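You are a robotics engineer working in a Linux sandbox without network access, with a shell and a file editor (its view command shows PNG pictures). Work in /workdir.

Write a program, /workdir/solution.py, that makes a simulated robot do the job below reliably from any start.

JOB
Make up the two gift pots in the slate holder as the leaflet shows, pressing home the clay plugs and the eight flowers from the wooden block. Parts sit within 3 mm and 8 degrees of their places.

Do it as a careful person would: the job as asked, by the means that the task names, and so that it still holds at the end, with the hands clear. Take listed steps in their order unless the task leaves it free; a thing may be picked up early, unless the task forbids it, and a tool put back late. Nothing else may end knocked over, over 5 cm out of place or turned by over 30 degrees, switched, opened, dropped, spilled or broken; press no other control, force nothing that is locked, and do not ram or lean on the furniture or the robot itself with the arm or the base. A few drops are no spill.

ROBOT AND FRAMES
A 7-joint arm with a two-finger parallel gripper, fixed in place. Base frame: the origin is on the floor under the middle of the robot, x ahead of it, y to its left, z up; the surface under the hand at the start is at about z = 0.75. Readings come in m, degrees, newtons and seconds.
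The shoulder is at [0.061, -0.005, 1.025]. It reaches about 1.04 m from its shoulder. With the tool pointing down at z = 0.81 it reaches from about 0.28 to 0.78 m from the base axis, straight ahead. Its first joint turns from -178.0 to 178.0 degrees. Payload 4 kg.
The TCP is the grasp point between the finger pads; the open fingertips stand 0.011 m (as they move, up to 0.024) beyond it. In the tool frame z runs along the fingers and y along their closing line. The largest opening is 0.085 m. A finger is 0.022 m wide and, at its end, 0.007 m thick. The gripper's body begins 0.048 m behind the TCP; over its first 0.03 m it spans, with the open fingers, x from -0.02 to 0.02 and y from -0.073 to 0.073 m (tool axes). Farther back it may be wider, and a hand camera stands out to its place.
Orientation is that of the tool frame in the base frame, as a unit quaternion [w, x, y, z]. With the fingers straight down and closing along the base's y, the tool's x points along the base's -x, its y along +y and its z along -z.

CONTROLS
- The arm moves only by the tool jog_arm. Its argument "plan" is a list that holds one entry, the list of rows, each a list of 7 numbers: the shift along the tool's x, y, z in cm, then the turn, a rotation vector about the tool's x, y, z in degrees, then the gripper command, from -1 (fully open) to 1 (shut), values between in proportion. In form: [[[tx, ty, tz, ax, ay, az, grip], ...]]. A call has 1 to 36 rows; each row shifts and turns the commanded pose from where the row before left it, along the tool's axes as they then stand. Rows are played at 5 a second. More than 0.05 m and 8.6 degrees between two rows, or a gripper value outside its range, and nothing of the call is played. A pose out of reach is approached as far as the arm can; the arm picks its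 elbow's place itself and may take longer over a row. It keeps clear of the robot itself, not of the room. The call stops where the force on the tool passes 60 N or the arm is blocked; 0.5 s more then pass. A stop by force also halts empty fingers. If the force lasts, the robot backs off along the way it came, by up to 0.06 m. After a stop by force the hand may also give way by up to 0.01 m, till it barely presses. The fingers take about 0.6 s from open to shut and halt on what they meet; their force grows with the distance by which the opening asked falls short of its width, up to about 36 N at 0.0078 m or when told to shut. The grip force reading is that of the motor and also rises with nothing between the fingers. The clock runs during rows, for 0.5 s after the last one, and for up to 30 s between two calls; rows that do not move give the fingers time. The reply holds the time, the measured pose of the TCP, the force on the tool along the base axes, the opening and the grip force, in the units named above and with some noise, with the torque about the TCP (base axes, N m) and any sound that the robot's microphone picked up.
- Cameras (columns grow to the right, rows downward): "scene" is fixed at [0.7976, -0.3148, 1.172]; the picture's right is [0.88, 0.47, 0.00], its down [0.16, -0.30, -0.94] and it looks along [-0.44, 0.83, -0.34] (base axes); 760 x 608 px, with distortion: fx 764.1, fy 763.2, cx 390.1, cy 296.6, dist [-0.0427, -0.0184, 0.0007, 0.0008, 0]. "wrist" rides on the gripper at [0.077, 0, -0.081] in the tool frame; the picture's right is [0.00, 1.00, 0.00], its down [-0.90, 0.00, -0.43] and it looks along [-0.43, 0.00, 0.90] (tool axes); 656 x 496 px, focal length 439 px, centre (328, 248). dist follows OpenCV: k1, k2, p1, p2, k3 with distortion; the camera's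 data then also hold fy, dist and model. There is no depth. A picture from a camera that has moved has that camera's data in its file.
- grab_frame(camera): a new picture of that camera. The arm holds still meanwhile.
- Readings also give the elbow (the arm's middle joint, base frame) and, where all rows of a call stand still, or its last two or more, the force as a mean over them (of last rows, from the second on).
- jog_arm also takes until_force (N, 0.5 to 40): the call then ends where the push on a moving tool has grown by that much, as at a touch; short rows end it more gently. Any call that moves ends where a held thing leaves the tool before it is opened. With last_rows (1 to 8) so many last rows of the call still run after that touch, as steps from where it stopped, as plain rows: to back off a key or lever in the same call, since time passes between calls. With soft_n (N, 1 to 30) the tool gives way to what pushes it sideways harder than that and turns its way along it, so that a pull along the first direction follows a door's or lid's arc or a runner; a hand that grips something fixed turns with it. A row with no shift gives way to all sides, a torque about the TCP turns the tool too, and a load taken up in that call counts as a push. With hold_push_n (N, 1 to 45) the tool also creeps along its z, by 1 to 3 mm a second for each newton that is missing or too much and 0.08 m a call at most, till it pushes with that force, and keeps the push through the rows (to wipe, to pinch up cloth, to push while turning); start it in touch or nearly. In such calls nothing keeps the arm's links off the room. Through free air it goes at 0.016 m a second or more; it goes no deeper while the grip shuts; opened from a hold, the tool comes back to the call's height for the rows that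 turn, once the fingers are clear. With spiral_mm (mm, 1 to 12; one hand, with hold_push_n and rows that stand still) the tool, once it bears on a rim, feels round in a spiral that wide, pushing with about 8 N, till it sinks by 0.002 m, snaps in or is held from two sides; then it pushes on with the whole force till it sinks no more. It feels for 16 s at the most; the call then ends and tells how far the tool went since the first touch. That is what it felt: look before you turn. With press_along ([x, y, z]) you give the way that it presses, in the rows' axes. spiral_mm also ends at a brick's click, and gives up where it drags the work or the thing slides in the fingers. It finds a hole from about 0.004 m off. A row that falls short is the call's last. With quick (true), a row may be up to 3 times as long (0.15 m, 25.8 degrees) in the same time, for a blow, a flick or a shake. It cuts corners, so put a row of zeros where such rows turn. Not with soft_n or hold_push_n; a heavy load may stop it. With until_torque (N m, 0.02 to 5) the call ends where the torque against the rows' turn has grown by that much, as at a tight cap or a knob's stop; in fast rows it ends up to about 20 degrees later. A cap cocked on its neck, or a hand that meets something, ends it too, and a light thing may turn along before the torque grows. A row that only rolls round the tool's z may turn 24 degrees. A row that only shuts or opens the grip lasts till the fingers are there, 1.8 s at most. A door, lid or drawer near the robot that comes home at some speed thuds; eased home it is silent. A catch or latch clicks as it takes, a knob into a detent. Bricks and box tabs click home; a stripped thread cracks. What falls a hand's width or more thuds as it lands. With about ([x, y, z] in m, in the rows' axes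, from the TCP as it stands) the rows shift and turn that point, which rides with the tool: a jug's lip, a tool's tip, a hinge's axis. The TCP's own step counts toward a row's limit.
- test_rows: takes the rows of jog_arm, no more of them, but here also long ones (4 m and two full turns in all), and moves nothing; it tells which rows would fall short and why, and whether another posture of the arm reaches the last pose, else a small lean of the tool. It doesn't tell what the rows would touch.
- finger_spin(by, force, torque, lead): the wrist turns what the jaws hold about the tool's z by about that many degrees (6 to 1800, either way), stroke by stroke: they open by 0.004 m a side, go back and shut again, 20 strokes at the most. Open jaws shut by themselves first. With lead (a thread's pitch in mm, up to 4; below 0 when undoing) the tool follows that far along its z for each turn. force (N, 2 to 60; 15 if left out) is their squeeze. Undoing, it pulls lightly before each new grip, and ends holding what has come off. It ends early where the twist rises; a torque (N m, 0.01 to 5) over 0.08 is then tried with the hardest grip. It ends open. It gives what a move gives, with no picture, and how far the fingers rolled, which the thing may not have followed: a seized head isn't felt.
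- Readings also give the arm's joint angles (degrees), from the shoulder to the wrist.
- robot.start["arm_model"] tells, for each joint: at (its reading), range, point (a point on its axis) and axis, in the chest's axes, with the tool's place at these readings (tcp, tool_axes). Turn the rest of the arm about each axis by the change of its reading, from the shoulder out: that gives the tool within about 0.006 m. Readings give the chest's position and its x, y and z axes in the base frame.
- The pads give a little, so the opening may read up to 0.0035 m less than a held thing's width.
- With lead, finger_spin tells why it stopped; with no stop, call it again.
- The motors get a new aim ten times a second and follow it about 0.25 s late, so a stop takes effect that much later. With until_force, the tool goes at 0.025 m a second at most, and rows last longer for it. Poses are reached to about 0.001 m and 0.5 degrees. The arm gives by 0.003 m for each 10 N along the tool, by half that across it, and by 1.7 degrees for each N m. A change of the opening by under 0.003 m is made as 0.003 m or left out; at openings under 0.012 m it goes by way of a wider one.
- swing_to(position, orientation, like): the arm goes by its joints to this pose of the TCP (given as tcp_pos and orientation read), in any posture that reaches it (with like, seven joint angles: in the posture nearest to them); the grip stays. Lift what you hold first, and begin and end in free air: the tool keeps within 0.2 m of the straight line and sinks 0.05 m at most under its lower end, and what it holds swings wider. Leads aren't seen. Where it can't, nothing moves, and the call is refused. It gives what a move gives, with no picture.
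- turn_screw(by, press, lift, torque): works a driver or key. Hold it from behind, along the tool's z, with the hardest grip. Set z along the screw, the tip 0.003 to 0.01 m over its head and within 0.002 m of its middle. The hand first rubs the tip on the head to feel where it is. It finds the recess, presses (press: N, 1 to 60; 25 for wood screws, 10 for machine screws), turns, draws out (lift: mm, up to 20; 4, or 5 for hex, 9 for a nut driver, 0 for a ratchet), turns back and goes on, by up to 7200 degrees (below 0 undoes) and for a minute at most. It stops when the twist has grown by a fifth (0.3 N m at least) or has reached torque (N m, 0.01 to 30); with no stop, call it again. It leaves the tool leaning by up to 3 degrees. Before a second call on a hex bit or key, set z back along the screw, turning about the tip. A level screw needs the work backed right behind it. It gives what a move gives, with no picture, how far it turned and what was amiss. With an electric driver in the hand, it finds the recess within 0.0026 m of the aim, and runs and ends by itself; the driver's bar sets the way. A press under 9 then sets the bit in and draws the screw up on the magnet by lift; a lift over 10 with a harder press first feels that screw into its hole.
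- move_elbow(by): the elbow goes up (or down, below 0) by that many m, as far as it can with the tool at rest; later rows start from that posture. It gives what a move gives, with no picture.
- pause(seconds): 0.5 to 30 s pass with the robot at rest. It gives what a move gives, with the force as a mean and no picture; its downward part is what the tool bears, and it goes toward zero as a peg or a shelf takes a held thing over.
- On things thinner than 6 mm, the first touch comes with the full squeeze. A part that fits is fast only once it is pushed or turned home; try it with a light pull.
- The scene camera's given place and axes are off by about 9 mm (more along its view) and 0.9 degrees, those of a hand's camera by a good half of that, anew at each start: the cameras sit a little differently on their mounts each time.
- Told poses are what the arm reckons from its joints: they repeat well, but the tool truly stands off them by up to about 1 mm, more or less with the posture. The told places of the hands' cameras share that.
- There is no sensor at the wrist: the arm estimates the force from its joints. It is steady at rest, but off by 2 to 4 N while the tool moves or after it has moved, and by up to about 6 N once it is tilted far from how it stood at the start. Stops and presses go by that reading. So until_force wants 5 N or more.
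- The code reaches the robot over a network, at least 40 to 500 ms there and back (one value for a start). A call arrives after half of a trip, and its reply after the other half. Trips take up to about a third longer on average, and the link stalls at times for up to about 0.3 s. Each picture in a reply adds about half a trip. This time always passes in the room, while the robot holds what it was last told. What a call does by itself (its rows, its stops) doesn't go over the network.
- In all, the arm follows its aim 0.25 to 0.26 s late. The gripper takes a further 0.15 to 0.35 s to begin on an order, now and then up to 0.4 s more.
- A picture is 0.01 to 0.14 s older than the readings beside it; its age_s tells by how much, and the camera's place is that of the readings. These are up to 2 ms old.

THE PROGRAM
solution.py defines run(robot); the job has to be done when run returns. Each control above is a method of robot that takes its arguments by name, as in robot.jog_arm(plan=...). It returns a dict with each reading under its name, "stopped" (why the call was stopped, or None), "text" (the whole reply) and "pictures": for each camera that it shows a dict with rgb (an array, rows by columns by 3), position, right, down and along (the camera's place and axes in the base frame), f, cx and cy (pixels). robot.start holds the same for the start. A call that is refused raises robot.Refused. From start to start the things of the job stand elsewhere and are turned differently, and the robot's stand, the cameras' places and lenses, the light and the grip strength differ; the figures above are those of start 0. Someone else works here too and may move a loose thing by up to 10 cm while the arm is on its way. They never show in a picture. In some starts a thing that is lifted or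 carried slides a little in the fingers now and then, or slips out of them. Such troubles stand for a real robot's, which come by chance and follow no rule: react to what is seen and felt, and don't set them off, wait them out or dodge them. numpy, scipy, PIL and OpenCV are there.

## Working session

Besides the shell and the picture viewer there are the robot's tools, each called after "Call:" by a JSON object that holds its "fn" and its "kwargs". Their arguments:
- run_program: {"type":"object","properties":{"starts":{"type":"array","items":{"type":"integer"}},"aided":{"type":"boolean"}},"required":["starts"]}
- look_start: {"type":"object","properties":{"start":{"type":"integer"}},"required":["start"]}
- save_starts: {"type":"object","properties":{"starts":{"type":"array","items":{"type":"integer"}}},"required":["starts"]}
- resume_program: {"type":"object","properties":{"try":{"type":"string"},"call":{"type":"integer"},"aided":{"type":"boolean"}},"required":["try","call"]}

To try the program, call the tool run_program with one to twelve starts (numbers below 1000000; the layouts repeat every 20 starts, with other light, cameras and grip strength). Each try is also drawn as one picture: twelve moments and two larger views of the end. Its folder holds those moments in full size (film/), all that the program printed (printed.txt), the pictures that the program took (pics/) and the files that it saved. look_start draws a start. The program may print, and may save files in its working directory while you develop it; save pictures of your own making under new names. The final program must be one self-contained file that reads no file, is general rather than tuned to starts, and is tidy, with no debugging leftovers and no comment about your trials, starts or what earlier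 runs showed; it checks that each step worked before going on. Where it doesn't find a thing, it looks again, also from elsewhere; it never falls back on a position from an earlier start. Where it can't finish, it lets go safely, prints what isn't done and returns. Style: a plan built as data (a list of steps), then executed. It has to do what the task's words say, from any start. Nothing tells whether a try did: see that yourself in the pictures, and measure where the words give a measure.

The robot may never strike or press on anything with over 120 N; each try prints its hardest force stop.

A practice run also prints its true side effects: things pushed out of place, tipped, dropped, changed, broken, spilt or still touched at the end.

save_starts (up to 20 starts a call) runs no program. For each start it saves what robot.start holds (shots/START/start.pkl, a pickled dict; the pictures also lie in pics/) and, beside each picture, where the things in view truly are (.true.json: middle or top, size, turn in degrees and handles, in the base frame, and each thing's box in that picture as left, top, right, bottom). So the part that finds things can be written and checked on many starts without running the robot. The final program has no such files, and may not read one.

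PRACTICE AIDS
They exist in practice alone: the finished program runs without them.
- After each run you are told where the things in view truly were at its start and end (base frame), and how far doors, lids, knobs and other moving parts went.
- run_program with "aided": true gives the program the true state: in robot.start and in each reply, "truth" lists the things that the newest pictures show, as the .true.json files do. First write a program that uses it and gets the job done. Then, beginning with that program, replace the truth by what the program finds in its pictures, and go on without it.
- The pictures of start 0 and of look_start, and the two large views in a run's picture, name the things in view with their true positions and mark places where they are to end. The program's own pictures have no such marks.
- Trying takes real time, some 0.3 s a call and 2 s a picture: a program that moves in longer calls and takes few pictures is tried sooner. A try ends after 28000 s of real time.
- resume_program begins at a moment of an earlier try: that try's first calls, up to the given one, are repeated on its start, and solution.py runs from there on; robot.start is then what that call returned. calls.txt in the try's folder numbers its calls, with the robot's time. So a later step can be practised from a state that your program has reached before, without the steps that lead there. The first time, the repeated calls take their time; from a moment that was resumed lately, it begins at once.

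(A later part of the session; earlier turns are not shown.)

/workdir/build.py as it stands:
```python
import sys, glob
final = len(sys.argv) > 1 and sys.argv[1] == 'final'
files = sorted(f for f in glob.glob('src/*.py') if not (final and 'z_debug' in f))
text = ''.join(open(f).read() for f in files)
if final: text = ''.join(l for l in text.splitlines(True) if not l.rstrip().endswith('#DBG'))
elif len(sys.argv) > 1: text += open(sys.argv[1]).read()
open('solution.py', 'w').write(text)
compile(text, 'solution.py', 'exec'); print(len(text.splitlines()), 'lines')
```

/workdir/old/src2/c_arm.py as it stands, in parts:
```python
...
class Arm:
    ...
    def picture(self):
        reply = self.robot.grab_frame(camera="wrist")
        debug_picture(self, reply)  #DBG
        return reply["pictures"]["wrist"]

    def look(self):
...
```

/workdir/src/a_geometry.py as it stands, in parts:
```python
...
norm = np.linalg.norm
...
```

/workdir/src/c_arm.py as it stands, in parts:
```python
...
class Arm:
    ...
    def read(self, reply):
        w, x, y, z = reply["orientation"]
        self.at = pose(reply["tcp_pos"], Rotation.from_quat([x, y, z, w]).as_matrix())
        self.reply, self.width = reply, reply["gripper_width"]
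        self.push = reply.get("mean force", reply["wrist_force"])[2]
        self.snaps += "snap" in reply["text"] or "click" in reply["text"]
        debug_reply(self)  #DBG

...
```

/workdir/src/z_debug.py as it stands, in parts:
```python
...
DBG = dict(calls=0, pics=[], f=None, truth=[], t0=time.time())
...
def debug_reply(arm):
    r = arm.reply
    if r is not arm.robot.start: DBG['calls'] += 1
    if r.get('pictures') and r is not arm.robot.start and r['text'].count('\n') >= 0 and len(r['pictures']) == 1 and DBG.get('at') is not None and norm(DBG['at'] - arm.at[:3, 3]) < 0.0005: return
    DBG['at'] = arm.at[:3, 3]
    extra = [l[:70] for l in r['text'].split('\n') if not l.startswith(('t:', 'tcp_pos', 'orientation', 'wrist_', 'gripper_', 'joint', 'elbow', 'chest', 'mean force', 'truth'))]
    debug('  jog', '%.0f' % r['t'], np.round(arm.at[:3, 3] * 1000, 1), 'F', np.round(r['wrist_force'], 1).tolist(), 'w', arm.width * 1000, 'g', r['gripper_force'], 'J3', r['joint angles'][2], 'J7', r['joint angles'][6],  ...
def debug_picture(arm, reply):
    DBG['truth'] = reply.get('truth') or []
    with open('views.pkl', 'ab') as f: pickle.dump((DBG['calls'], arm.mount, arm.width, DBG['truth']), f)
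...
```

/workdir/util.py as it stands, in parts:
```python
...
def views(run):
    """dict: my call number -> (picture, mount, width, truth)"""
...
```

Call:
{"fn": "run_program", "kwargs": {"starts": [66,67,68,69,70,71,72,74], "aided": true}}

```text
start 66: the program crashed; ended at 10 s after 3 calls; force stops 0; side effects: none; picture: runs/016_start66/film.png
truly, at the start (base frame, m): slate pot holder middle [0.411, 0.434, 0.774], turned -59.0 degrees; white gift pot middle [0.24, 0.365, 0.786], turned 133.0 degrees; blue gift pot middle [0.226, 0.745, 0.786], turned 81.0 degrees; green clay plug middle [0.128, 0.542, 0.788], turned 12.0 degrees; wired bunny tail middle [0.462, 0.236, 0.801], turned -42.0 degrees; wired bunny tail middle [0.54, 0.232, 0.801], turned -42.0 degrees; wired bunny tail middle [0.53, 0.31, 0.801], turned -42.0 degrees; wired cotton boll middle [0.606, 0.306, 0.815], turned -42.0 degrees; brown clay plug middle [0.348, 0.605, 0.788], turned -138.0 degrees; wired statice sprig middle [0.507, 0.195, 0.798], turned -42.0 degrees; wired statice sprig middle [0.496, 0.273, 0.798], turned -42.0 degrees; wired statice sprig middle [0.573, 0.269, 0.798], turned -42.0 degrees; wired straw flower middle [0.562, 0.346, 0.814], turned -42.0 degrees; grey project board middle [0.349, 0.439, 0.754], turned -42.0 degrees
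truly, at the end (base frame, m): slate pot holder middle [0.411, 0.434, 0.774], turned -59.0 degrees; white gift pot middle [0.24, 0.365, 0.786], turned 133.0 degrees; blue gift pot middle [0.226, 0.745, 0.786], turned 81.0 degrees; green clay plug middle [0.128, 0.542, 0.788], turned 12.0 degrees; wired bunny tail middle [0.462, 0.236, 0.801], turned -42.0 degrees; wired bunny tail middle [0.54, 0.232, 0.801], turned -42.0 degrees; wired bunny tail middle [0.53, 0.31, 0.801], turned -42.0 degrees; wired cotton boll middle [0.606, 0.306, 0.815], turned -42.0 degrees; brown clay plug middle [0.348, 0.605, 0.788], turned -138.0 degrees; wired statice sprig middle [0.507, 0.195, 0.798], turned -42.0 degrees; wired statice sprig middle [0.496, 0.273, 0.798], turned -42.0 degrees; wired statice sprig middle [0.573, 0.269, 0.798], turned -42.0 degrees; wired straw flower middle [0.562, 0.346, 0.814], turned -42.0 degrees; flower block middle [0.534, 0.271, 0.771], turned -42.0 degrees
Traceback (most recent call last):
  File "solution.py", line 1199, in run
    while steps and carry_out(worker, *steps[0]):
                    ~~~~~~~~~^^^^^^^^^^^^^^^^^^^
  File "solution.py", line 1188, in carry_out
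    action(worker, *arguments)
    ~~~~~~^^^^^^^^^^^^^^^^^^^^
  File "solution.py", line 865, in survey
    views.append(self.look_from(tool))
                 ~~~~~~~~~~~~~~^^^^^^
  File "solution.py", line 818, in look_from
    return self.look()
           ~~~~~~~~~^^
  File "solution.py", line 822, in look
    view = self.arm.look()
  File "solution.py", line 559, in look
    view = View(self.picture(), self.mount)
                ~~~~~~~~~~~~^^
  File "solution.py", line 554, in picture
    self.read(self.robot.grab_frame(camera="wrist"))
    ~~~~~~~~~^^^^^^^^^^^^^^^^^^^^^^^^^^^^^^^^^^^^^^^
  File "solution.py", line 510, in read
    w, x, y, z = reply["orientation"]
                 ~~~~~^^^^^^^^^^^^^^^
KeyError: 'orientation'

start 67: the program crashed; ended at 12 s after 4 calls; force stops 0; side effects: none; picture: runs/016_start67/film.png
truly, at the start (base frame, m): slate pot holder middle [0.573, 0.009, 0.774], turned -109.0 degrees; white gift pot middle [0.385, 0.079, 0.786], turned -131.0 degrees; blue gift pot middle [0.304, 0.219, 0.786], turned 112.0 degrees; green clay plug middle [0.345, 0.329, 0.788], turned -60.0 degrees; wired bunny tail middle [0.39, -0.231, 0.801], turned -90.0 degrees; wired bunny tail middle [0.44, -0.291, 0.801], turned -90.0 degrees; wired bunny tail middle [0.49, -0.231, 0.801], turned -90.0 degrees; wired cotton boll middle [0.539, -0.29, 0.815], turned -90.0 degrees; brown clay plug middle [0.563, 0.285, 0.788], turned 45.0 degrees; wired statice sprig middle [0.39, -0.291, 0.798], turned -90.0 degrees; wired statice sprig middle [0.44, -0.231, 0.798], turned -90.0 degrees; wired statice sprig middle [0.49, -0.29, 0.798], turned -90.0 degrees; wired straw flower middle [0.539, -0.23, 0.814], turned -90.0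 degrees; grey project board middle [0.465, -0.01, 0.754], turned -90.0 degrees; gift pot pair leaflet middle [0.765, -0.05, 0.883], turned -90.0 degrees
truly, at the end (base frame, m): slate pot holder middle [0.573, 0.009, 0.774], turned -109.0 degrees; white gift pot middle [0.385, 0.079, 0.786], turned -131.0 degrees; blue gift pot middle [0.304, 0.219, 0.786], turned 112.0 degrees; green clay plug middle [0.345, 0.329, 0.788], turned -60.0 degrees; wired bunny tail middle [0.39, -0.231, 0.801], turned -90.0 degrees; wired bunny tail middle [0.44, -0.291, 0.801], turned -90.0 degrees; wired bunny tail middle [0.49, -0.231, 0.801], turned -90.0 degrees; wired cotton boll middle [0.539, -0.29, 0.815], turned -90.0 degrees; brown clay plug middle [0.563, 0.285, 0.788], turned 45.0 degrees; wired statice sprig middle [0.39, -0.291, 0.798], turned -90.0 degrees; wired statice sprig middle [0.44, -0.231, 0.798], turned -90.0 degrees; wired statice sprig middle [0.49, -0.29, 0.798], turned -90.0 degrees; wired straw flower middle [0.539, -0.23, 0.814], turned -90.0 degrees; gift pot pair leaflet middle [0.765, -0.05, 0.883], turned -90.0 degrees
Traceback (most recent call last):
  File "solution.py", line 1199, in run
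    while steps and carry_out(worker, *steps[0]):
                    ~~~~~~~~~^^^^^^^^^^^^^^^^^^^
  File "solution.py", line 1188, in carry_out
    action(worker, *arguments)
    ~~~~~~^^^^^^^^^^^^^^^^^^^^
  File "solution.py", line 865, in survey
    views.append(self.look_from(tool))
                 ~~~~~~~~~~~~~~^^^^^^
  File "solution.py", line 818, in look_from
    return self.look()
           ~~~~~~~~~^^
  File "solution.py", line 822, in look
    view = self.arm.look()
  File "solution.py", line 559, in look
    view = View(self.picture(), self.mount)
                ~~~~~~~~~~~~^^
  File "solution.py", line 554, in picture
    self.read(self.robot.grab_frame(camera="wrist"))
    ~~~~~~~~~^^^^^^^^^^^^^^^^^^^^^^^^^^^^^^^^^^^^^^^
  File "solution.py", line 510, in read
    w, x, y, z = reply["orientation"]
                 ~~~~~^^^^^^^^^^^^^^^
KeyError: 'orientation'

start 68: the program crashed; ended at 10 s after 3 calls; force stops 0; side effects: none; picture: runs/016_start68/film.png
truly, at the start (base frame, m): slate pot holder middle [0.448, 0.384, 0.774], turned -36.0 degrees; white gift pot middle [0.446, 0.564, 0.786], turned -28.0 degrees; blue gift pot middle [0.242, 0.373, 0.786], turned -72.0 degrees; green clay plug middle [0.262, 0.517, 0.788], turned 156.0 degrees; wired bunny tail middle [0.51, 0.184, 0.801], turned -45.0 degrees; wired bunny tail middle [0.588, 0.177, 0.801], turned -45.0 degrees; wired bunny tail middle [0.58, 0.255, 0.801], turned -45.0 degrees; wired cotton boll middle [0.657, 0.247, 0.815], turned -45.0 degrees; brown clay plug middle [0.086, 0.559, 0.788], turned 136.0 degrees; wired statice sprig middle [0.552, 0.141, 0.798], turned -45.0 degrees; wired statice sprig middle [0.544, 0.219, 0.798], turned -45.0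 degrees; wired statice sprig middle [0.623, 0.212, 0.798], turned -45.0 degrees; wired straw flower middle [0.614, 0.289, 0.814], turned -45.0 degrees; grey project board middle [0.407, 0.392, 0.754], turned -45.0 degrees; flower block middle [0.583, 0.216, 0.771], turned -45.0 degrees
truly, at the end (base frame, m): slate pot holder middle [0.448, 0.384, 0.774], turned -36.0 degrees; white gift pot middle [0.446, 0.564, 0.786], turned -28.0 degrees; blue gift pot middle [0.242, 0.373, 0.786], turned -72.0 degrees; green clay plug middle [0.262, 0.517, 0.788], turned 156.0 degrees; wired bunny tail middle [0.51, 0.184, 0.801], turned -45.0 degrees; wired bunny tail middle [0.588, 0.177, 0.801], turned -45.0 degrees; wired bunny tail middle [0.58, 0.255, 0.801], turned -45.0 degrees; wired cotton boll middle [0.657, 0.247, 0.815], turned -45.0 degrees; brown clay plug middle [0.086, 0.559, 0.788], turned 136.0 degrees; wired statice sprig middle [0.552, 0.141, 0.798], turned -45.0 degrees; wired statice sprig middle [0.544, 0.219, 0.798], turned -45.0 degrees; wired statice sprig middle [0.623, 0.212, 0.798], turned -45.0 degrees; wired straw flower middle [0.614, 0.289, 0.814], turned -45.0 degrees; flower block middle [0.583, 0.216, 0.771], turned -45.0 degrees
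Traceback (most recent call last):
  File "solution.py", line 1199, in run
    while steps and carry_out(worker, *steps[0]):
                    ~~~~~~~~~^^^^^^^^^^^^^^^^^^^
  File "solution.py", line 1188, in carry_out
    action(worker, *arguments)
    ~~~~~~^^^^^^^^^^^^^^^^^^^^
  File "solution.py", line 865, in survey
    views.append(self.look_from(tool))
                 ~~~~~~~~~~~~~~^^^^^^
  File "solution.py", line 818, in look_from
    return self.look()
           ~~~~~~~~~^^
  File "solution.py", line 822, in look
    view = self.arm.look()
  File "solution.py", line 559, in look
    view = View(self.picture(), self.mount)
                ~~~~~~~~~~~~^^
  File "solution.py", line 554, in picture
    self.read(self.robot.grab_frame(camera="wrist"))
    ~~~~~~~~~^^^^^^^^^^^^^^^^^^^^^^^^^^^^^^^^^^^^^^^
  File "solution.py", line 510, in read
    w, x, y, z = reply["orientation"]
                 ~~~~~^^^^^^^^^^^^^^^
KeyError: 'orientation'

start 69: the program crashed; ended at 9 s after 3 calls; force stops 0; side effects: none; picture: runs/016_start69/film.png
truly, at the start (base frame, m): slate pot holder middle [0.255, 0.55, 0.774], turned -45.0 degrees; white gift pot middle [0.026, 0.618, 0.786], turned -4.0 degrees; blue gift pot middle [0.187, 0.738, 0.786], turned 38.0 degrees; green clay plug middle [0.109, 0.498, 0.788], turned -42.0 degrees; wired bunny tail middle [0.329, 0.313, 0.801], turned -45.0 degrees; wired bunny tail middle [0.407, 0.306, 0.801], turned -45.0 degrees; wired bunny tail middle [0.4, 0.383, 0.801], turned -45.0 degrees; wired cotton boll middle [0.477, 0.375, 0.815], turned -45.0 degrees; brown clay plug middle [0.214, 0.445, 0.788], turned 65.0 degrees; wired statice sprig middle [0.371, 0.27, 0.798], turned -45.0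 degrees; wired statice sprig middle [0.364, 0.348, 0.798], turned -45.0 degrees; wired statice sprig middle [0.442, 0.341, 0.798], turned -45.0 degrees; wired straw flower middle [0.433, 0.418, 0.814], turned -45.0 degrees; flower block middle [0.403, 0.344, 0.771], turned -45.0 degrees; grey project board middle [0.226, 0.522, 0.754], turned -45.0 degrees
truly, at the end (base frame, m): slate pot holder middle [0.255, 0.55, 0.774], turned -45.0 degrees; white gift pot middle [0.026, 0.618, 0.786], turned -4.0 degrees; blue gift pot middle [0.187, 0.738, 0.786], turned 38.0 degrees; green clay plug middle [0.109, 0.498, 0.788], turned -42.0 degrees; wired bunny tail middle [0.329, 0.313, 0.801], turned -45.0 degrees; wired bunny tail middle [0.407, 0.306, 0.801], turned -45.0 degrees; wired bunny tail middle [0.4, 0.383, 0.801], turned -45.0 degrees; wired cotton boll middle [0.477, 0.375, 0.815], turned -45.0 degrees; brown clay plug middle [0.214, 0.445, 0.788], turned 65.0 degrees; wired statice sprig middle [0.371, 0.27, 0.798], turned -45.0 degrees; wired statice sprig middle [0.364, 0.348, 0.798], turned -45.0 degrees; wired statice sprig middle [0.442, 0.341, 0.798], turned -45.0 degrees; wired straw flower middle [0.433, 0.418, 0.814], turned -45.0 degrees; flower block middle [0.403, 0.344, 0.771], turned -45.0 degrees
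Traceback (most recent call last):
  File "solution.py", line 1199, in run
    while steps and carry_out(worker, *steps[0]):
                    ~~~~~~~~~^^^^^^^^^^^^^^^^^^^
  File "solution.py", line 1188, in carry_out
    action(worker, *arguments)
    ~~~~~~^^^^^^^^^^^^^^^^^^^^
  File "solution.py", line 865, in survey
    views.append(self.look_from(tool))
                 ~~~~~~~~~~~~~~^^^^^^
  File "solution.py", line 818, in look_from
    return self.look()
           ~~~~~~~~~^^
  File "solution.py", line 822, in look
    view = self.arm.look()
  File "solution.py", line 559, in look
    view = View(self.picture(), self.mount)
                ~~~~~~~~~~~~^^
  File "solution.py", line 554, in picture
    self.read(self.robot.grab_frame(camera="wrist"))
    ~~~~~~~~~^^^^^^^^^^^^^^^^^^^^^^^^^^^^^^^^^^^^^^^
  File "solution.py", line 510, in read
    w, x, y, z = reply["orientation"]
                 ~~~~~^^^^^^^^^^^^^^^
KeyError: 'orientation'

start 70: the program crashed; ended at 9 s after 3 calls; force stops 0; side effects: none; picture: runs/016_start70/film.png
truly, at the start (base frame, m): slate pot holder middle [0.236, 0.546, 0.774], turned 40.0 degrees; white gift pot middle [0.008, 0.685, 0.786], turned -174.0 degrees; blue gift pot middle [0.404, 0.653, 0.786], turned 7.0 degrees; green clay plug middle [0.31, 0.439, 0.788], turned 112.0 degrees; wired bunny tail middle [0.431, 0.341, 0.801], turned -41.0 degrees; wired bunny tail middle [0.509, 0.339, 0.801], turned -41.0 degrees; wired bunny tail middle [0.497, 0.416, 0.801], turned -41.0 degrees; wired cotton boll middle [0.574, 0.413, 0.815], turned -41.0 degrees; brown clay plug middle [0.413, 0.432, 0.788], turned 127.0 degrees; wired statice sprig middle [0.476, 0.302, 0.798], turned -41.0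 degrees; wired statice sprig middle [0.463, 0.379, 0.798], turned -41.0 degrees; wired statice sprig middle [0.542, 0.377, 0.798], turned -41.0 degrees; wired straw flower middle [0.529, 0.453, 0.814], turned -41.0 degrees; flower block middle [0.502, 0.378, 0.771], turned -41.0 degrees; grey project board middle [0.315, 0.543, 0.754], turned -41.0 degrees
truly, at the end (base frame, m): slate pot holder middle [0.236, 0.546, 0.774], turned 40.0 degrees; white gift pot middle [0.008, 0.685, 0.786], turned -174.0 degrees; blue gift pot middle [0.404, 0.653, 0.786], turned 7.0 degrees; green clay plug middle [0.31, 0.439, 0.788], turned 112.0 degrees; wired bunny tail middle [0.431, 0.341, 0.801], turned -41.0 degrees; wired bunny tail middle [0.509, 0.339, 0.801], turned -41.0 degrees; wired bunny tail middle [0.497, 0.416, 0.801], turned -41.0 degrees; wired cotton boll middle [0.574, 0.413, 0.815], turned -41.0 degrees; brown clay plug middle [0.413, 0.432, 0.788], turned 127.0 degrees; wired statice sprig middle [0.476, 0.302, 0.798], turned -41.0 degrees; wired statice sprig middle [0.463, 0.379, 0.798], turned -41.0 degrees; wired statice sprig middle [0.542, 0.377, 0.798], turned -41.0 degrees; wired straw flower middle [0.529, 0.453, 0.814], turned -41.0 degrees; flower block middle [0.502, 0.378, 0.771], turned -41.0 degrees
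Traceback (most recent call last):
  File "solution.py", line 1199, in run
    while steps and carry_out(worker, *steps[0]):
                    ~~~~~~~~~^^^^^^^^^^^^^^^^^^^
  File "solution.py", line 1188, in carry_out
    action(worker, *arguments)
    ~~~~~~^^^^^^^^^^^^^^^^^^^^
  File "solution.py", line 865, in survey
    views.append(self.look_from(tool))
                 ~~~~~~~~~~~~~~^^^^^^
  File "solution.py", line 818, in look_from
    return self.look()
           ~~~~~~~~~^^
  File "solution.py", line 822, in look
    view = self.arm.look()
  File "solution.py", line 559, in look
    view = View(self.picture(), self.mount)
                ~~~~~~~~~~~~^^
  File "solution.py", line 554, in picture
    self.read(self.robot.grab_frame(camera="wrist"))
    ~~~~~~~~~^^^^^^^^^^^^^^^^^^^^^^^^^^^^^^^^^^^^^^^
  File "solution.py", line 510, in read
    w, x, y, z = reply["orientation"]
                 ~~~~~^^^^^^^^^^^^^^^
KeyError: 'orientation'

start 71: the program crashed; ended at 9 s after 3 calls; force stops 0; side effects: none; picture: runs/016_start71/film.png
truly, at the start (base frame, m): slate pot holder middle [0.405, 0.437, 0.774], turned 90.0 degrees; white gift pot middle [0.246, 0.306, 0.786], turned 150.0 degrees; blue gift pot middle [0.188, 0.694, 0.786], turned -86.0 degrees; green clay plug middle [0.087, 0.655, 0.788], turned 14.0 degrees; wired bunny tail middle [0.429, 0.195, 0.801], turned -45.0 degrees; wired bunny tail middle [0.507, 0.188, 0.801], turned -45.0 degrees; wired bunny tail middle [0.5, 0.266, 0.801], turned -45.0 degrees; wired cotton boll middle [0.576, 0.259, 0.815], turned -45.0 degrees; brown clay plug middle [-0.004, 0.511, 0.788], turned 30.0 degrees; wired statice sprig middle [0.472, 0.153, 0.798], turned -45.0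 degrees; wired statice sprig middle [0.464, 0.231, 0.798], turned -45.0 degrees; wired statice sprig middle [0.542, 0.224, 0.798], turned -45.0 degrees; wired straw flower middle [0.533, 0.301, 0.814], turned -45.0 degrees; grey project board middle [0.325, 0.403, 0.754], turned -45.0 degrees; flower block middle [0.503, 0.227, 0.771], turned -45.0 degrees; gift pot pair leaflet middle [0.576, 0.576, 0.883], turned -45.0 degrees
truly, at the end (base frame, m): slate pot holder middle [0.405, 0.437, 0.774], turned 90.0 degrees; white gift pot middle [0.246, 0.306, 0.786], turned 150.0 degrees; blue gift pot middle [0.188, 0.694, 0.786], turned -86.0 degrees; green clay plug middle [0.087, 0.655, 0.788], turned 14.0 degrees; wired bunny tail middle [0.429, 0.195, 0.801], turned -45.0 degrees; wired bunny tail middle [0.507, 0.188, 0.801], turned -45.0 degrees; wired bunny tail middle [0.5, 0.266, 0.801], turned -45.0 degrees; wired cotton boll middle [0.576, 0.259, 0.815], turned -45.0 degrees; brown clay plug middle [-0.004, 0.511, 0.788], turned 30.0 degrees; wired statice sprig middle [0.472, 0.153, 0.798], turned -45.0 degrees; wired statice sprig middle [0.464, 0.231, 0.798], turned -45.0 degrees; wired statice sprig middle [0.542, 0.224, 0.798], turned -45.0 degrees; wired straw flower middle [0.533, 0.301, 0.814], turned -45.0 degrees; flower block middle [0.503, 0.227, 0.771], turned -45.0 degrees
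Traceback (most recent call last):
  File "solution.py", line 1199, in run
    while steps and carry_out(worker, *steps[0]):
                    ~~~~~~~~~^^^^^^^^^^^^^^^^^^^
  File "solution.py", line 1188, in carry_out
    action(worker, *arguments)
    ~~~~~~^^^^^^^^^^^^^^^^^^^^
  File "solution.py", line 865, in survey
    views.append(self.look_from(tool))
                 ~~~~~~~~~~~~~~^^^^^^
  File "solution.py", line 818, in look_from
    return self.look()
           ~~~~~~~~~^^
  File "solution.py", line 822, in look
    view = self.arm.look()
  File "solution.py", line 559, in look
    view = View(self.picture(), self.mount)
                ~~~~~~~~~~~~^^
  File "solution.py", line 554, in picture
    self.read(self.robot.grab_frame(camera="wrist"))
    ~~~~~~~~~^^^^^^^^^^^^^^^^^^^^^^^^^^^^^^^^^^^^^^^
  File "solution.py", line 510, in read
    w, x, y, z = reply["orientation"]
                 ~~~~~^^^^^^^^^^^^^^^
KeyError: 'orientation'

start 72: the program crashed; ended at 7 s after 3 calls; force stops 0; side effects: none; picture: runs/016_start72/film.png
truly, at the start (base frame, m): slate pot holder middle [0.37, 0.398, 0.774], turned -34.0 degrees; white gift pot middle [0.03, 0.657, 0.776], turned -154.0 degrees; blue gift pot middle [0.277, 0.703, 0.786], turned -94.0 degrees; green clay plug middle [0.125, 0.387, 0.788], turned -130.0 degrees; wired bunny tail middle [0.445, 0.195, 0.801], turned -45.0 degrees; wired bunny tail middle [0.523, 0.189, 0.801], turned -45.0 degrees; wired bunny tail middle [0.515, 0.266, 0.801], turned -45.0 degrees; wired cotton boll middle [0.592, 0.259, 0.815], turned -45.0 degrees; brown clay plug middle [0.176, 0.543, 0.788], turned -82.0 degrees; wired statice sprig middle [0.487, 0.153, 0.798], turned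 -45.0 degrees; wired statice sprig middle [0.48, 0.231, 0.798], turned -45.0 degrees; wired statice sprig middle [0.558, 0.224, 0.798], turned -45.0 degrees; wired straw flower middle [0.549, 0.301, 0.814], turned -45.0 degrees; grey project board middle [0.34, 0.403, 0.754], turned -45.0 degrees; flower block middle [0.518, 0.228, 0.771], turned -45.0 degrees; gift pot pair leaflet middle [0.566, 0.581, 0.883], turned -45.0 degrees
truly, at the end (base frame, m): slate pot holder middle [0.37, 0.398, 0.774], turned -34.0 degrees; white gift pot middle [0.03, 0.657, 0.776], turned -154.0 degrees; blue gift pot middle [0.277, 0.703, 0.786], turned -94.0 degrees; green clay plug middle [0.125, 0.387, 0.788], turned -130.0 degrees; wired bunny tail middle [0.445, 0.195, 0.801], turned -45.0 degrees; wired bunny tail middle [0.523, 0.189, 0.801], turned -45.0 degrees; wired bunny tail middle [0.515, 0.266, 0.801], turned -45.0 degrees; wired cotton boll middle [0.592, 0.259, 0.815], turned -45.0 degrees; brown clay plug middle [0.176, 0.543, 0.788], turned -82.0 degrees; wired statice sprig middle [0.487, 0.153, 0.798], turned -45.0 degrees; wired statice sprig middle [0.48, 0.231, 0.798], turned -45.0 degrees; wired statice sprig middle [0.558, 0.224, 0.798], turned -45.0 degrees; wired straw flower middle [0.549, 0.301, 0.814], turned -45.0 degrees; flower block middle [0.518, 0.228, 0.771], turned -45.0 degrees
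Traceback (most recent call last):
  File "solution.py", line 1199, in run
    while steps and carry_out(worker, *steps[0]):
                    ~~~~~~~~~^^^^^^^^^^^^^^^^^^^
  File "solution.py", line 1188, in carry_out
    action(worker, *arguments)
    ~~~~~~^^^^^^^^^^^^^^^^^^^^
  File "solution.py", line 865, in survey
    views.append(self.look_from(tool))
                 ~~~~~~~~~~~~~~^^^^^^
  File "solution.py", line 818, in look_from
    return self.look()
           ~~~~~~~~~^^
  File "solution.py", line 822, in look
    view = self.arm.look()
  File "solution.py", line 559, in look
    view = View(self.picture(), self.mount)
                ~~~~~~~~~~~~^^
  File "solution.py", line 554, in picture
    self.read(self.robot.grab_frame(camera="wrist"))
    ~~~~~~~~~^^^^^^^^^^^^^^^^^^^^^^^^^^^^^^^^^^^^^^^
  File "solution.py", line 510, in read
    w, x, y, z = reply["orientation"]
                 ~~~~~^^^^^^^^^^^^^^^
KeyError: 'orientation'

start 74: the program crashed; ended at 10 s after 3 calls; force stops 0; side effects: none; picture: runs/016_start74/film.png
truly, at the start (base frame, m): slate pot holder middle [0.494, 0.302, 0.774], turned -115.0 degrees; white gift pot middle [0.348, 0.34, 0.786], turned -102.0 degrees; blue gift pot middle [0.332, 0.677, 0.786], turned -70.0 degrees; green clay plug middle [0.112, 0.488, 0.788], turned -142.0 degrees; wired bunny tail middle [0.538, 0.166, 0.801], turned -43.0 degrees; wired bunny tail middle [0.616, 0.162, 0.801], turned -43.0 degrees; wired bunny tail middle [0.607, 0.239, 0.801], turned -43.0 degrees; wired cotton boll middle [0.683, 0.234, 0.815], turned -43.0 degrees; brown clay plug middle [0.161, 0.559, 0.788], turned -9.0 degrees; wired statice sprig middle [0.582, 0.125, 0.798], turned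 -43.0 degrees; wired statice sprig middle [0.572, 0.203, 0.798], turned -43.0 degrees; wired statice sprig middle [0.65, 0.198, 0.798], turned -43.0 degrees; wired straw flower middle [0.64, 0.275, 0.814], turned -43.0 degrees; flower block middle [0.611, 0.2, 0.771], turned -43.0 degrees
truly, at the end (base frame, m): slate pot holder middle [0.494, 0.302, 0.774], turned -115.0 degrees; white gift pot middle [0.348, 0.34, 0.786], turned -102.0 degrees; blue gift pot middle [0.332, 0.677, 0.786], turned -70.0 degrees; green clay plug middle [0.112, 0.488, 0.788], turned -142.0 degrees; wired bunny tail middle [0.538, 0.166, 0.801], turned -43.0 degrees; wired bunny tail middle [0.616, 0.162, 0.801], turned -43.0 degrees; wired bunny tail middle [0.607, 0.239, 0.801], turned -43.0 degrees; wired cotton boll middle [0.683, 0.234, 0.815], turned -43.0 degrees; brown clay plug middle [0.161, 0.559, 0.788], turned -9.0 degrees; wired statice sprig middle [0.582, 0.125, 0.798], turned -43.0 degrees; wired statice sprig middle [0.572, 0.203, 0.798], turned -43.0 degrees; wired statice sprig middle [0.65, 0.198, 0.798], turned -43.0 degrees; wired straw flower middle [0.64, 0.275, 0.814], turned -43.0 degrees; flower block middle [0.611, 0.2, 0.771], turned -43.0 degrees
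Traceback (most recent call last):
  File "solution.py", line 1199, in run
    while steps and carry_out(worker, *steps[0]):
                    ~~~~~~~~~^^^^^^^^^^^^^^^^^^^
  File "solution.py", line 1188, in carry_out
    action(worker, *arguments)
    ~~~~~~^^^^^^^^^^^^^^^^^^^^
  File "solution.py", line 865, in survey
    views.append(self.look_from(tool))
                 ~~~~~~~~~~~~~~^^^^^^
  File "solution.py", line 818, in look_from
    return self.look()
           ~~~~~~~~~^^
  File "solution.py", line 822, in look
    view = self.arm.look()
  File "solution.py", line 559, in look
    view = View(self.picture(), self.mount)
                ~~~~~~~~~~~~^^
  File "solution.py", line 554, in picture
    self.read(self.robot.grab_frame(camera="wrist"))
    ~~~~~~~~~^^^^^^^^^^^^^^^^^^^^^^^^^^^^^^^^^^^^^^^
  File "solution.py", line 510, in read
    w, x, y, z = reply["orientation"]
                 ~~~~~^^^^^^^^^^^^^^^
KeyError: 'orientation'
```

```bash
cd /workdir; python3 - <<'EOF'
def sub(path, old, new, count=1):
    s=open(path).read(); assert s.count(old)>=1, (path, old); open(path,'w').write(s.replace(old,new,count))
sub('src/c_arm.py','''        self.read(self.robot.grab_frame(camera="wrist"))
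        debug_picture(self, self.reply)  #DBG
        return self.reply["pictures"]["wrist"]
''','''        reply = self.robot.grab_frame(camera="wrist")
        debug_picture(self, reply)  #DBG
        return reply["pictures"]["wrist"]
''')
s=open('old/src2/z_debug.py').read().replace("'w', arm.width * 1000, ","'w', arm.width * 1000, 'g', r['gripper_force'], ")
open('src/z_debug.py','w').write(s)
EOF
rm -rf runs/016_*; python3 build.py
```

```text
1236 lines
```

Call:
{"fn": "run_program", "kwargs": {"starts": [66], "aided": true}}

```text
start 66: the program ran to its end; ended at 554 s after 302 calls; force stops 0; side effects: none; picture: runs/017_start66/film.png
truly, at the start (base frame, m): slate pot holder middle [0.411, 0.434, 0.774], turned -59.0 degrees; white gift pot middle [0.24, 0.365, 0.786], turned 133.0 degrees; blue gift pot middle [0.226, 0.745, 0.786], turned 81.0 degrees; green clay plug middle [0.128, 0.542, 0.788], turned 12.0 degrees; wired bunny tail middle [0.462, 0.236, 0.801], turned -42.0 degrees; wired bunny tail middle [0.54, 0.232, 0.801], turned -42.0 degrees; wired bunny tail middle [0.53, 0.31, 0.801], turned -42.0 degrees; wired cotton boll middle [0.606, 0.306, 0.815], turned -42.0 degrees; brown clay plug middle [0.348, 0.605, 0.788], turned -138.0 degrees; wired statice sprig middle [0.507, 0.195, 0.798], turned -42.0 degrees; wired statice sprig middle [0.496, 0.273, 0.798], turned -42.0 degrees; wired statice sprig middle [0.573, 0.269, 0.798], turned -42.0 degrees; wired straw flower middle [0.562, 0.346, 0.814], turned -42.0 degrees; grey project board middle [0.349, 0.439, 0.754], turned -42.0 degrees
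truly, at the end (base frame, m): slate pot holder middle [0.411, 0.435, 0.774], turned -59.0 degrees; white gift pot middle [0.387, 0.48, 0.796], turned 136.0 degrees; blue gift pot middle [0.439, 0.391, 0.796], turned 51.0 degrees; green clay plug middle [0.387, 0.48, 0.802], turned -58.0 degrees; wired bunny tail middle [0.4, 0.473, 0.854], turned -115.0 degrees; wired bunny tail middle [0.374, 0.472, 0.854], turned -29.0 degrees; wired bunny tail middle [0.386, 0.495, 0.854], turned 34.0 degrees; wired cotton boll middle [0.387, 0.48, 0.869], turned 35.0 degrees; brown clay plug middle [0.439, 0.391, 0.802], turned 179.0 degrees; wired statice sprig middle [0.439, 0.406, 0.851], turned 31.0 degrees; wired statice sprig middle [0.452, 0.384, 0.851], turned -117.0 degrees; wired statice sprig middle [0.426, 0.384, 0.851], turned -31.0 degrees; wired straw flower middle [0.439, 0.391, 0.868], turned -30.0 degrees; grey project board middle [0.349, 0.439, 0.754], turned -42.0 degrees; flower block middle [0.534, 0.271, 0.771], turned -42.0 degrees; gift pot pair leaflet middle [0.576, 0.647, 0.883], turned -45.0 degrees
Both gift pots are made up.
```

```bash
cd /workdir; cat > final_check.py <<'EOF'
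import sys,glob,pickle,numpy as np
def last_truth(d):
    L=[]
    with open(d+'/views.pkl','rb') as f:
        while True:
            try: L.append(pickle.load(f))
            except EOFError: break
    return L
def rel(T,H):
    a=np.radians(H['yaw']); d=np.subtract(T['centre'],H['centre'])*1000
    return np.array([np.cos(a)*d[0]+np.sin(a)*d[1],-np.sin(a)*d[0]+np.cos(a)*d[1]])
for d in sorted(sum([glob.glob(f'runs/{a}_*') for a in sys.argv[1:]],[])):
    H=None; hist={}
    for n,m,w,tr in last_truth(d):
        for t in tr:
            if t['name'].startswith('slate'): H=t
        for t in tr:
            for key,x in (('white',-52),('blue',52),('green',-52),('brown',52)):
                if H and t['name'].startswith(key) and t['centre'][2]<0.806 and t['centre'][2]>0.794:
                    r=rel(t,H)-[x,0]
                    if np.linalg.norm(r)<10:
                        v=(round(r[0],1),round(r[1],1))+(((t['yaw']-H['yaw']+60)%120-60,) if key in('green','brown') else ())
                        h=hist.setdefault(key,[])
                        if not h or h[-1][1]!=v: h.append((n,v))
    print(d)
    for k in ('white','blue') if 0 else hist: print('  ',k,' '.join('%d:%s'%(n,','.join('%g'%x for x in v)) for n,v in hist[k]))
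EOF
python3 final_check.py 017 011 | cut -c1-220; awk '/===== press the green/{p=1} /===== brown/{p=0} p' runs/017_start66/debug.txt | cut -c1-150;  awk '/===== bunny tail into the green plug, front/{p=1} /back left/{p=0} p' runs/017_start66/debug.txt | grep jog| cut -c1-150
```

```text
runs/011_start60
   white 42:0.9,-1.4 83:-0.2,-0.5 97:0.8,-0.4
   blue 67:0.3,-0.5
   green 83:-0.1,-1.5,0 97:0.8,-0.4,-1
runs/011_start61
   white 42:-1,1.9 196:0,1.9 222:-1,1.9
   blue 58:0,0.1 88:-1,0.1 104:-2,0.1 222:-1,0.1 247:-2,0.1 273:-1,-0.9
   green 74:-1,1.9,0 196:0,1.9,-1 222:-1,1.9,-1
   brown 104:-2,0.1,0 222:-1,0.1,0 247:-2,0.1,2 273:-1,-0.9,2
runs/011_start62
   white 27:-0.4,-1 75:-1.8,0.5 132:-1,1.1 188:-0.3,1.8
   blue 43:-0.4,-1.1 105:-0.3,0.3 216:0.4,1 243:-1,1
   green 59:-0.4,-1,0 75:-1.8,0.5,0 132:-1,1.1,0 188:-0.3,1.8,-2
   brown 91:-0.4,-1.1,-1 105:-0.3,0.3,-1 216:0.4,1,1 243:-1,1,1
runs/011_start63
   white 40:-1.8,0.9 72:0.4,1.3 87:0.1,0.3 142:1,0 168:1.7,-1.2 195:0.8,-0.9
   blue 56:0.6,-1.6 116:1.6,-1.8 195:0.6,-1.6
   green 72:0.1,0.3,0 142:1,0,0 168:1.7,-1.2,1 195:0.8,-0.9,1
   brown 103:0.6,-1.6,-1 116:1.6,-1.8,-1 195:0.6,-1.6,-1 223:0.6,-1.6,-2 250:0.6,-1.6,-3 360:0.6,-1.6,-4
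runs/011_start64
   white 29:-0,-0.9 76:-0.8,-1.6 105:-1.4,-0.8 133:-0.6,-0.2 160:-0,-0.9 186:-0.6,-0.2 289:-1.4,-0.8
   blue 45:-0.1,-0.5 105:-0.9,-1.1 211:-1.6,-0.3
   green 61:-0,-0.9,2 76:-0.8,-1.6,2 105:-1.4,-0.8,2 133:-0.6,-0.2,3 160:-0,-0.9,3 186:-0.6,-0.2,3 289:-1.4,-0.8,3
   brown 92:-0.1,-0.5,-1 105:-0.9,-1.1,-1 211:-1.6,-0.3,-2 236:-1.6,-0.3,-1
runs/011_start65
   white 42:-0.6,-0.7 87:-0.5,0.3 157:-0.6,-0.7 182:-0.5,0.3 206:-0.6,-0.7 231:-0.5,0.3
   blue 58:-0.4,0.8 231:-0.5,-0.2 257:-0.4,0.8 333:-1.4,1
   green 74:-0.6,-0.7,0 87:-0.5,0.3,0 157:-0.6,-0.7,0 182:-0.5,0.3,0 206:-0.6,-0.7,-1 231:-0.5,0.3,-1
   brown 118:-0.5,-0.2,1 131:-0.4,0.8,1 231:-0.5,-0.2,0 257:-0.4,0.8,2 282:-0.4,0.8,1 333:-1.4,1,1
runs/017_start66
   white 25:-1.3,0.5 53:0,0.9 68:0.6,1.7 272:1.1,2.6
   blue 39:-1.2,1 68:-0.4,0.5 97:-0.7,1.9 247:0.1,1.3
   green 53:0,0.9,-1 68:0.6,1.7,-1 122:0.6,1.7,1 147:0.6,1.7,0 272:1.1,2.6,1
   brown 82:-0.4,0.5,0 97:-0.7,1.9,0 197:-0.7,1.9,-1 247:0.1,1.3,-1 297:0.1,1.3,-2
53 ===== press the green plug home
54   jog 130 [385.5 479.6 914.2] F [-0.1 -1.5 0.5] w 0 g 32.6 J3 5 J7 -35.2
54 choose [0.3852 0.4798 0.8553] roll -25.9 lean 0.000115 gap 0.0168
55   jog 133 [384.9 480.2 915.2] F [0.6 -2.4 0.2] w 0 g 32.7 J3 2 J7 -24.9
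56   direct 0.897 searched 0.897
56 fit green plug [0.3857 0.4796 0.8032] yaw -59.6 tilt 0.0 score 0.897 err [0.7 0.6 -0.8] 0.427 0
57   jog 135 [386.2 478.9 864.2] F [0.5 -0.8 1.4] w 0 g 33.2 J3 1.6 J7 -24.5
58   jog 137 [385.9 479.9 856.4] F [0.7 -2.3 3.5] w 0 g 31.1 J3 1.6 J7 -24.6 stopped in row 3: the force on the tool changed by as much as was aske
59   jog 138 [385.9 480.2 856.3] F [0.5 -2.4 5.9] w 0 g 31.5 J3 1.6 J7 -24.6
60   jog 140 [386.  480.4 856.3] F [0.2 -2.9 7.6] w 0 g 31.1 J3 1.6 J7 -24.6
61   jog 141 [385.9 480.7 856.2] F [0.8 -2.6 8.5] w 0 g 32.8 J3 1.6 J7 -24.7
62   jog 143 [386.3 480.8 856.2] F [-0.3 -2.8 11.9] w 0 g 30.4 J3 1.5 J7 -24.5
63   jog 144 [386.2 480.8 856.1] F [0 -2.9 12.9] w 0 g 30.9 J3 1.6 J7 -24.6
64   jog 145 [386.3 481.  856.1] F [-0.3 -3.5 15.8] w 0 g 31.1 J3 1.5 J7 -24.6
65   jog 147 [386.4 481.3 856. ] F [-0.3 -3.9 17.5] w 0 g 31.2 J3 1.5 J7 -24.6
66   jog 148 [386.3 481.4 855. ] F [-1.7 -3.6 19.8] w 0 g 31 J3 1.5 J7 -24.6 heard: snap
67   jog 150 [384.3 478.8 905. ] F [0.1 1.1 0.1] w 0 g 32.9 J3 1.7 J7 -25.1
68   direct 0.889 searched 0.89
68 fit green plug [0.3861 0.4809 0.8023] yaw -59.5 tilt 0.1 score 0.889 err [0.1 0.9 0.3] 0.536 0
68 sits green plug [-0.1  1.3  1.3] -0.304
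98   jog 204 [438.5 391.4 904.8] F [-1 -2.1 1.2] w 32.8 g 0 J3 -0.6 J7 -16.5
99   jog 207 [541.9 233.9 939.7] F [1.2 -1.6 0.3] w 32.8 g 0.2 J3 3.4 J7 -9
101   jog 209 [540.4 233.6 890.2] F [-0.1 -1.6 2.2] w 32.8 g 0 J3 3.1 J7 -9
102   jog 213 [540.1 233.8 839.4] F [2.6 -2.3 3.2] w 32.8 g 0.1 J3 2.8 J7 -8.8
103   jog 215 [540.5 233.9 839.7] F [2.1 -1.8 3.7] w 13.6 g 22.4 J3 2.8 J7 -8.8
105   jog 218 [540.4 234.  867.4] F [0.7 0.3 0.3] w 13.6 g 22.5 J3 2.8 J7 -8.9
107   jog 222 [372.7 448.3 999.3] F [0.4 -2 2.2] w 13.6 g 22.7 J3 -3.1 J7 -26
109   jog 225 [373.  475.4 953.3] F [-0.2 -1.8 2.5] w 13.6 g 22.1 J3 -3.1 J7 -27.6
111   jog 228 [373.8 474.2 912.4] F [-0.3 -1.4 1.5] w 13.6 g 22.2 J3 -3.4 J7 -26.9
113   jog 230 [373.6 473.9 911.4] F [0.1 -0.5 2.4] w 13.6 g 22.2 J3 -3.4 J7 -26.9
114   jog 232 [373.7 473.4 894.8] F [-0.7 -0.9 3.8] w 13.6 g 22.9 J3 -1.8 J7 -26.2
115   jog 233 [373.5 473.3 894.3] F [-0.1 -0.7 5.4] w 13.6 g 23.6 J3 -1.8 J7 -26.2
116   jog 235 [373.4 473.4 894.1] F [-0.3 -1 7.5] w 13.6 g 23.1 J3 -1.8 J7 -26.2
117   jog 236 [373.8 473.7 893.9] F [0.2 -1 10.3] w 13.6 g 23 J3 -1.8 J7 -26.2
118   jog 237 [374.6 474.2 893.7] F [0.3 -1.7 11.9] w 13.6 g 23 J3 -1.8 J7 -26.2
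119   jog 239 [374.6 473.7 892.8] F [-0.2 -0.1 10.6] w 13.6 g 23.2 J3 -1.8 J7 -26.1 heard: snap
120   jog 241 [374.6 473.6 892.8] F [0 0.6 2.9] w 28.8 g 0 J3 -1.8 J7 -26.1
121   jog 243 [374.1 473.5 957.8] F [0.1 -0.7 1.1] w 28.8 g 0.1 J3 -2 J7 -26.1
```

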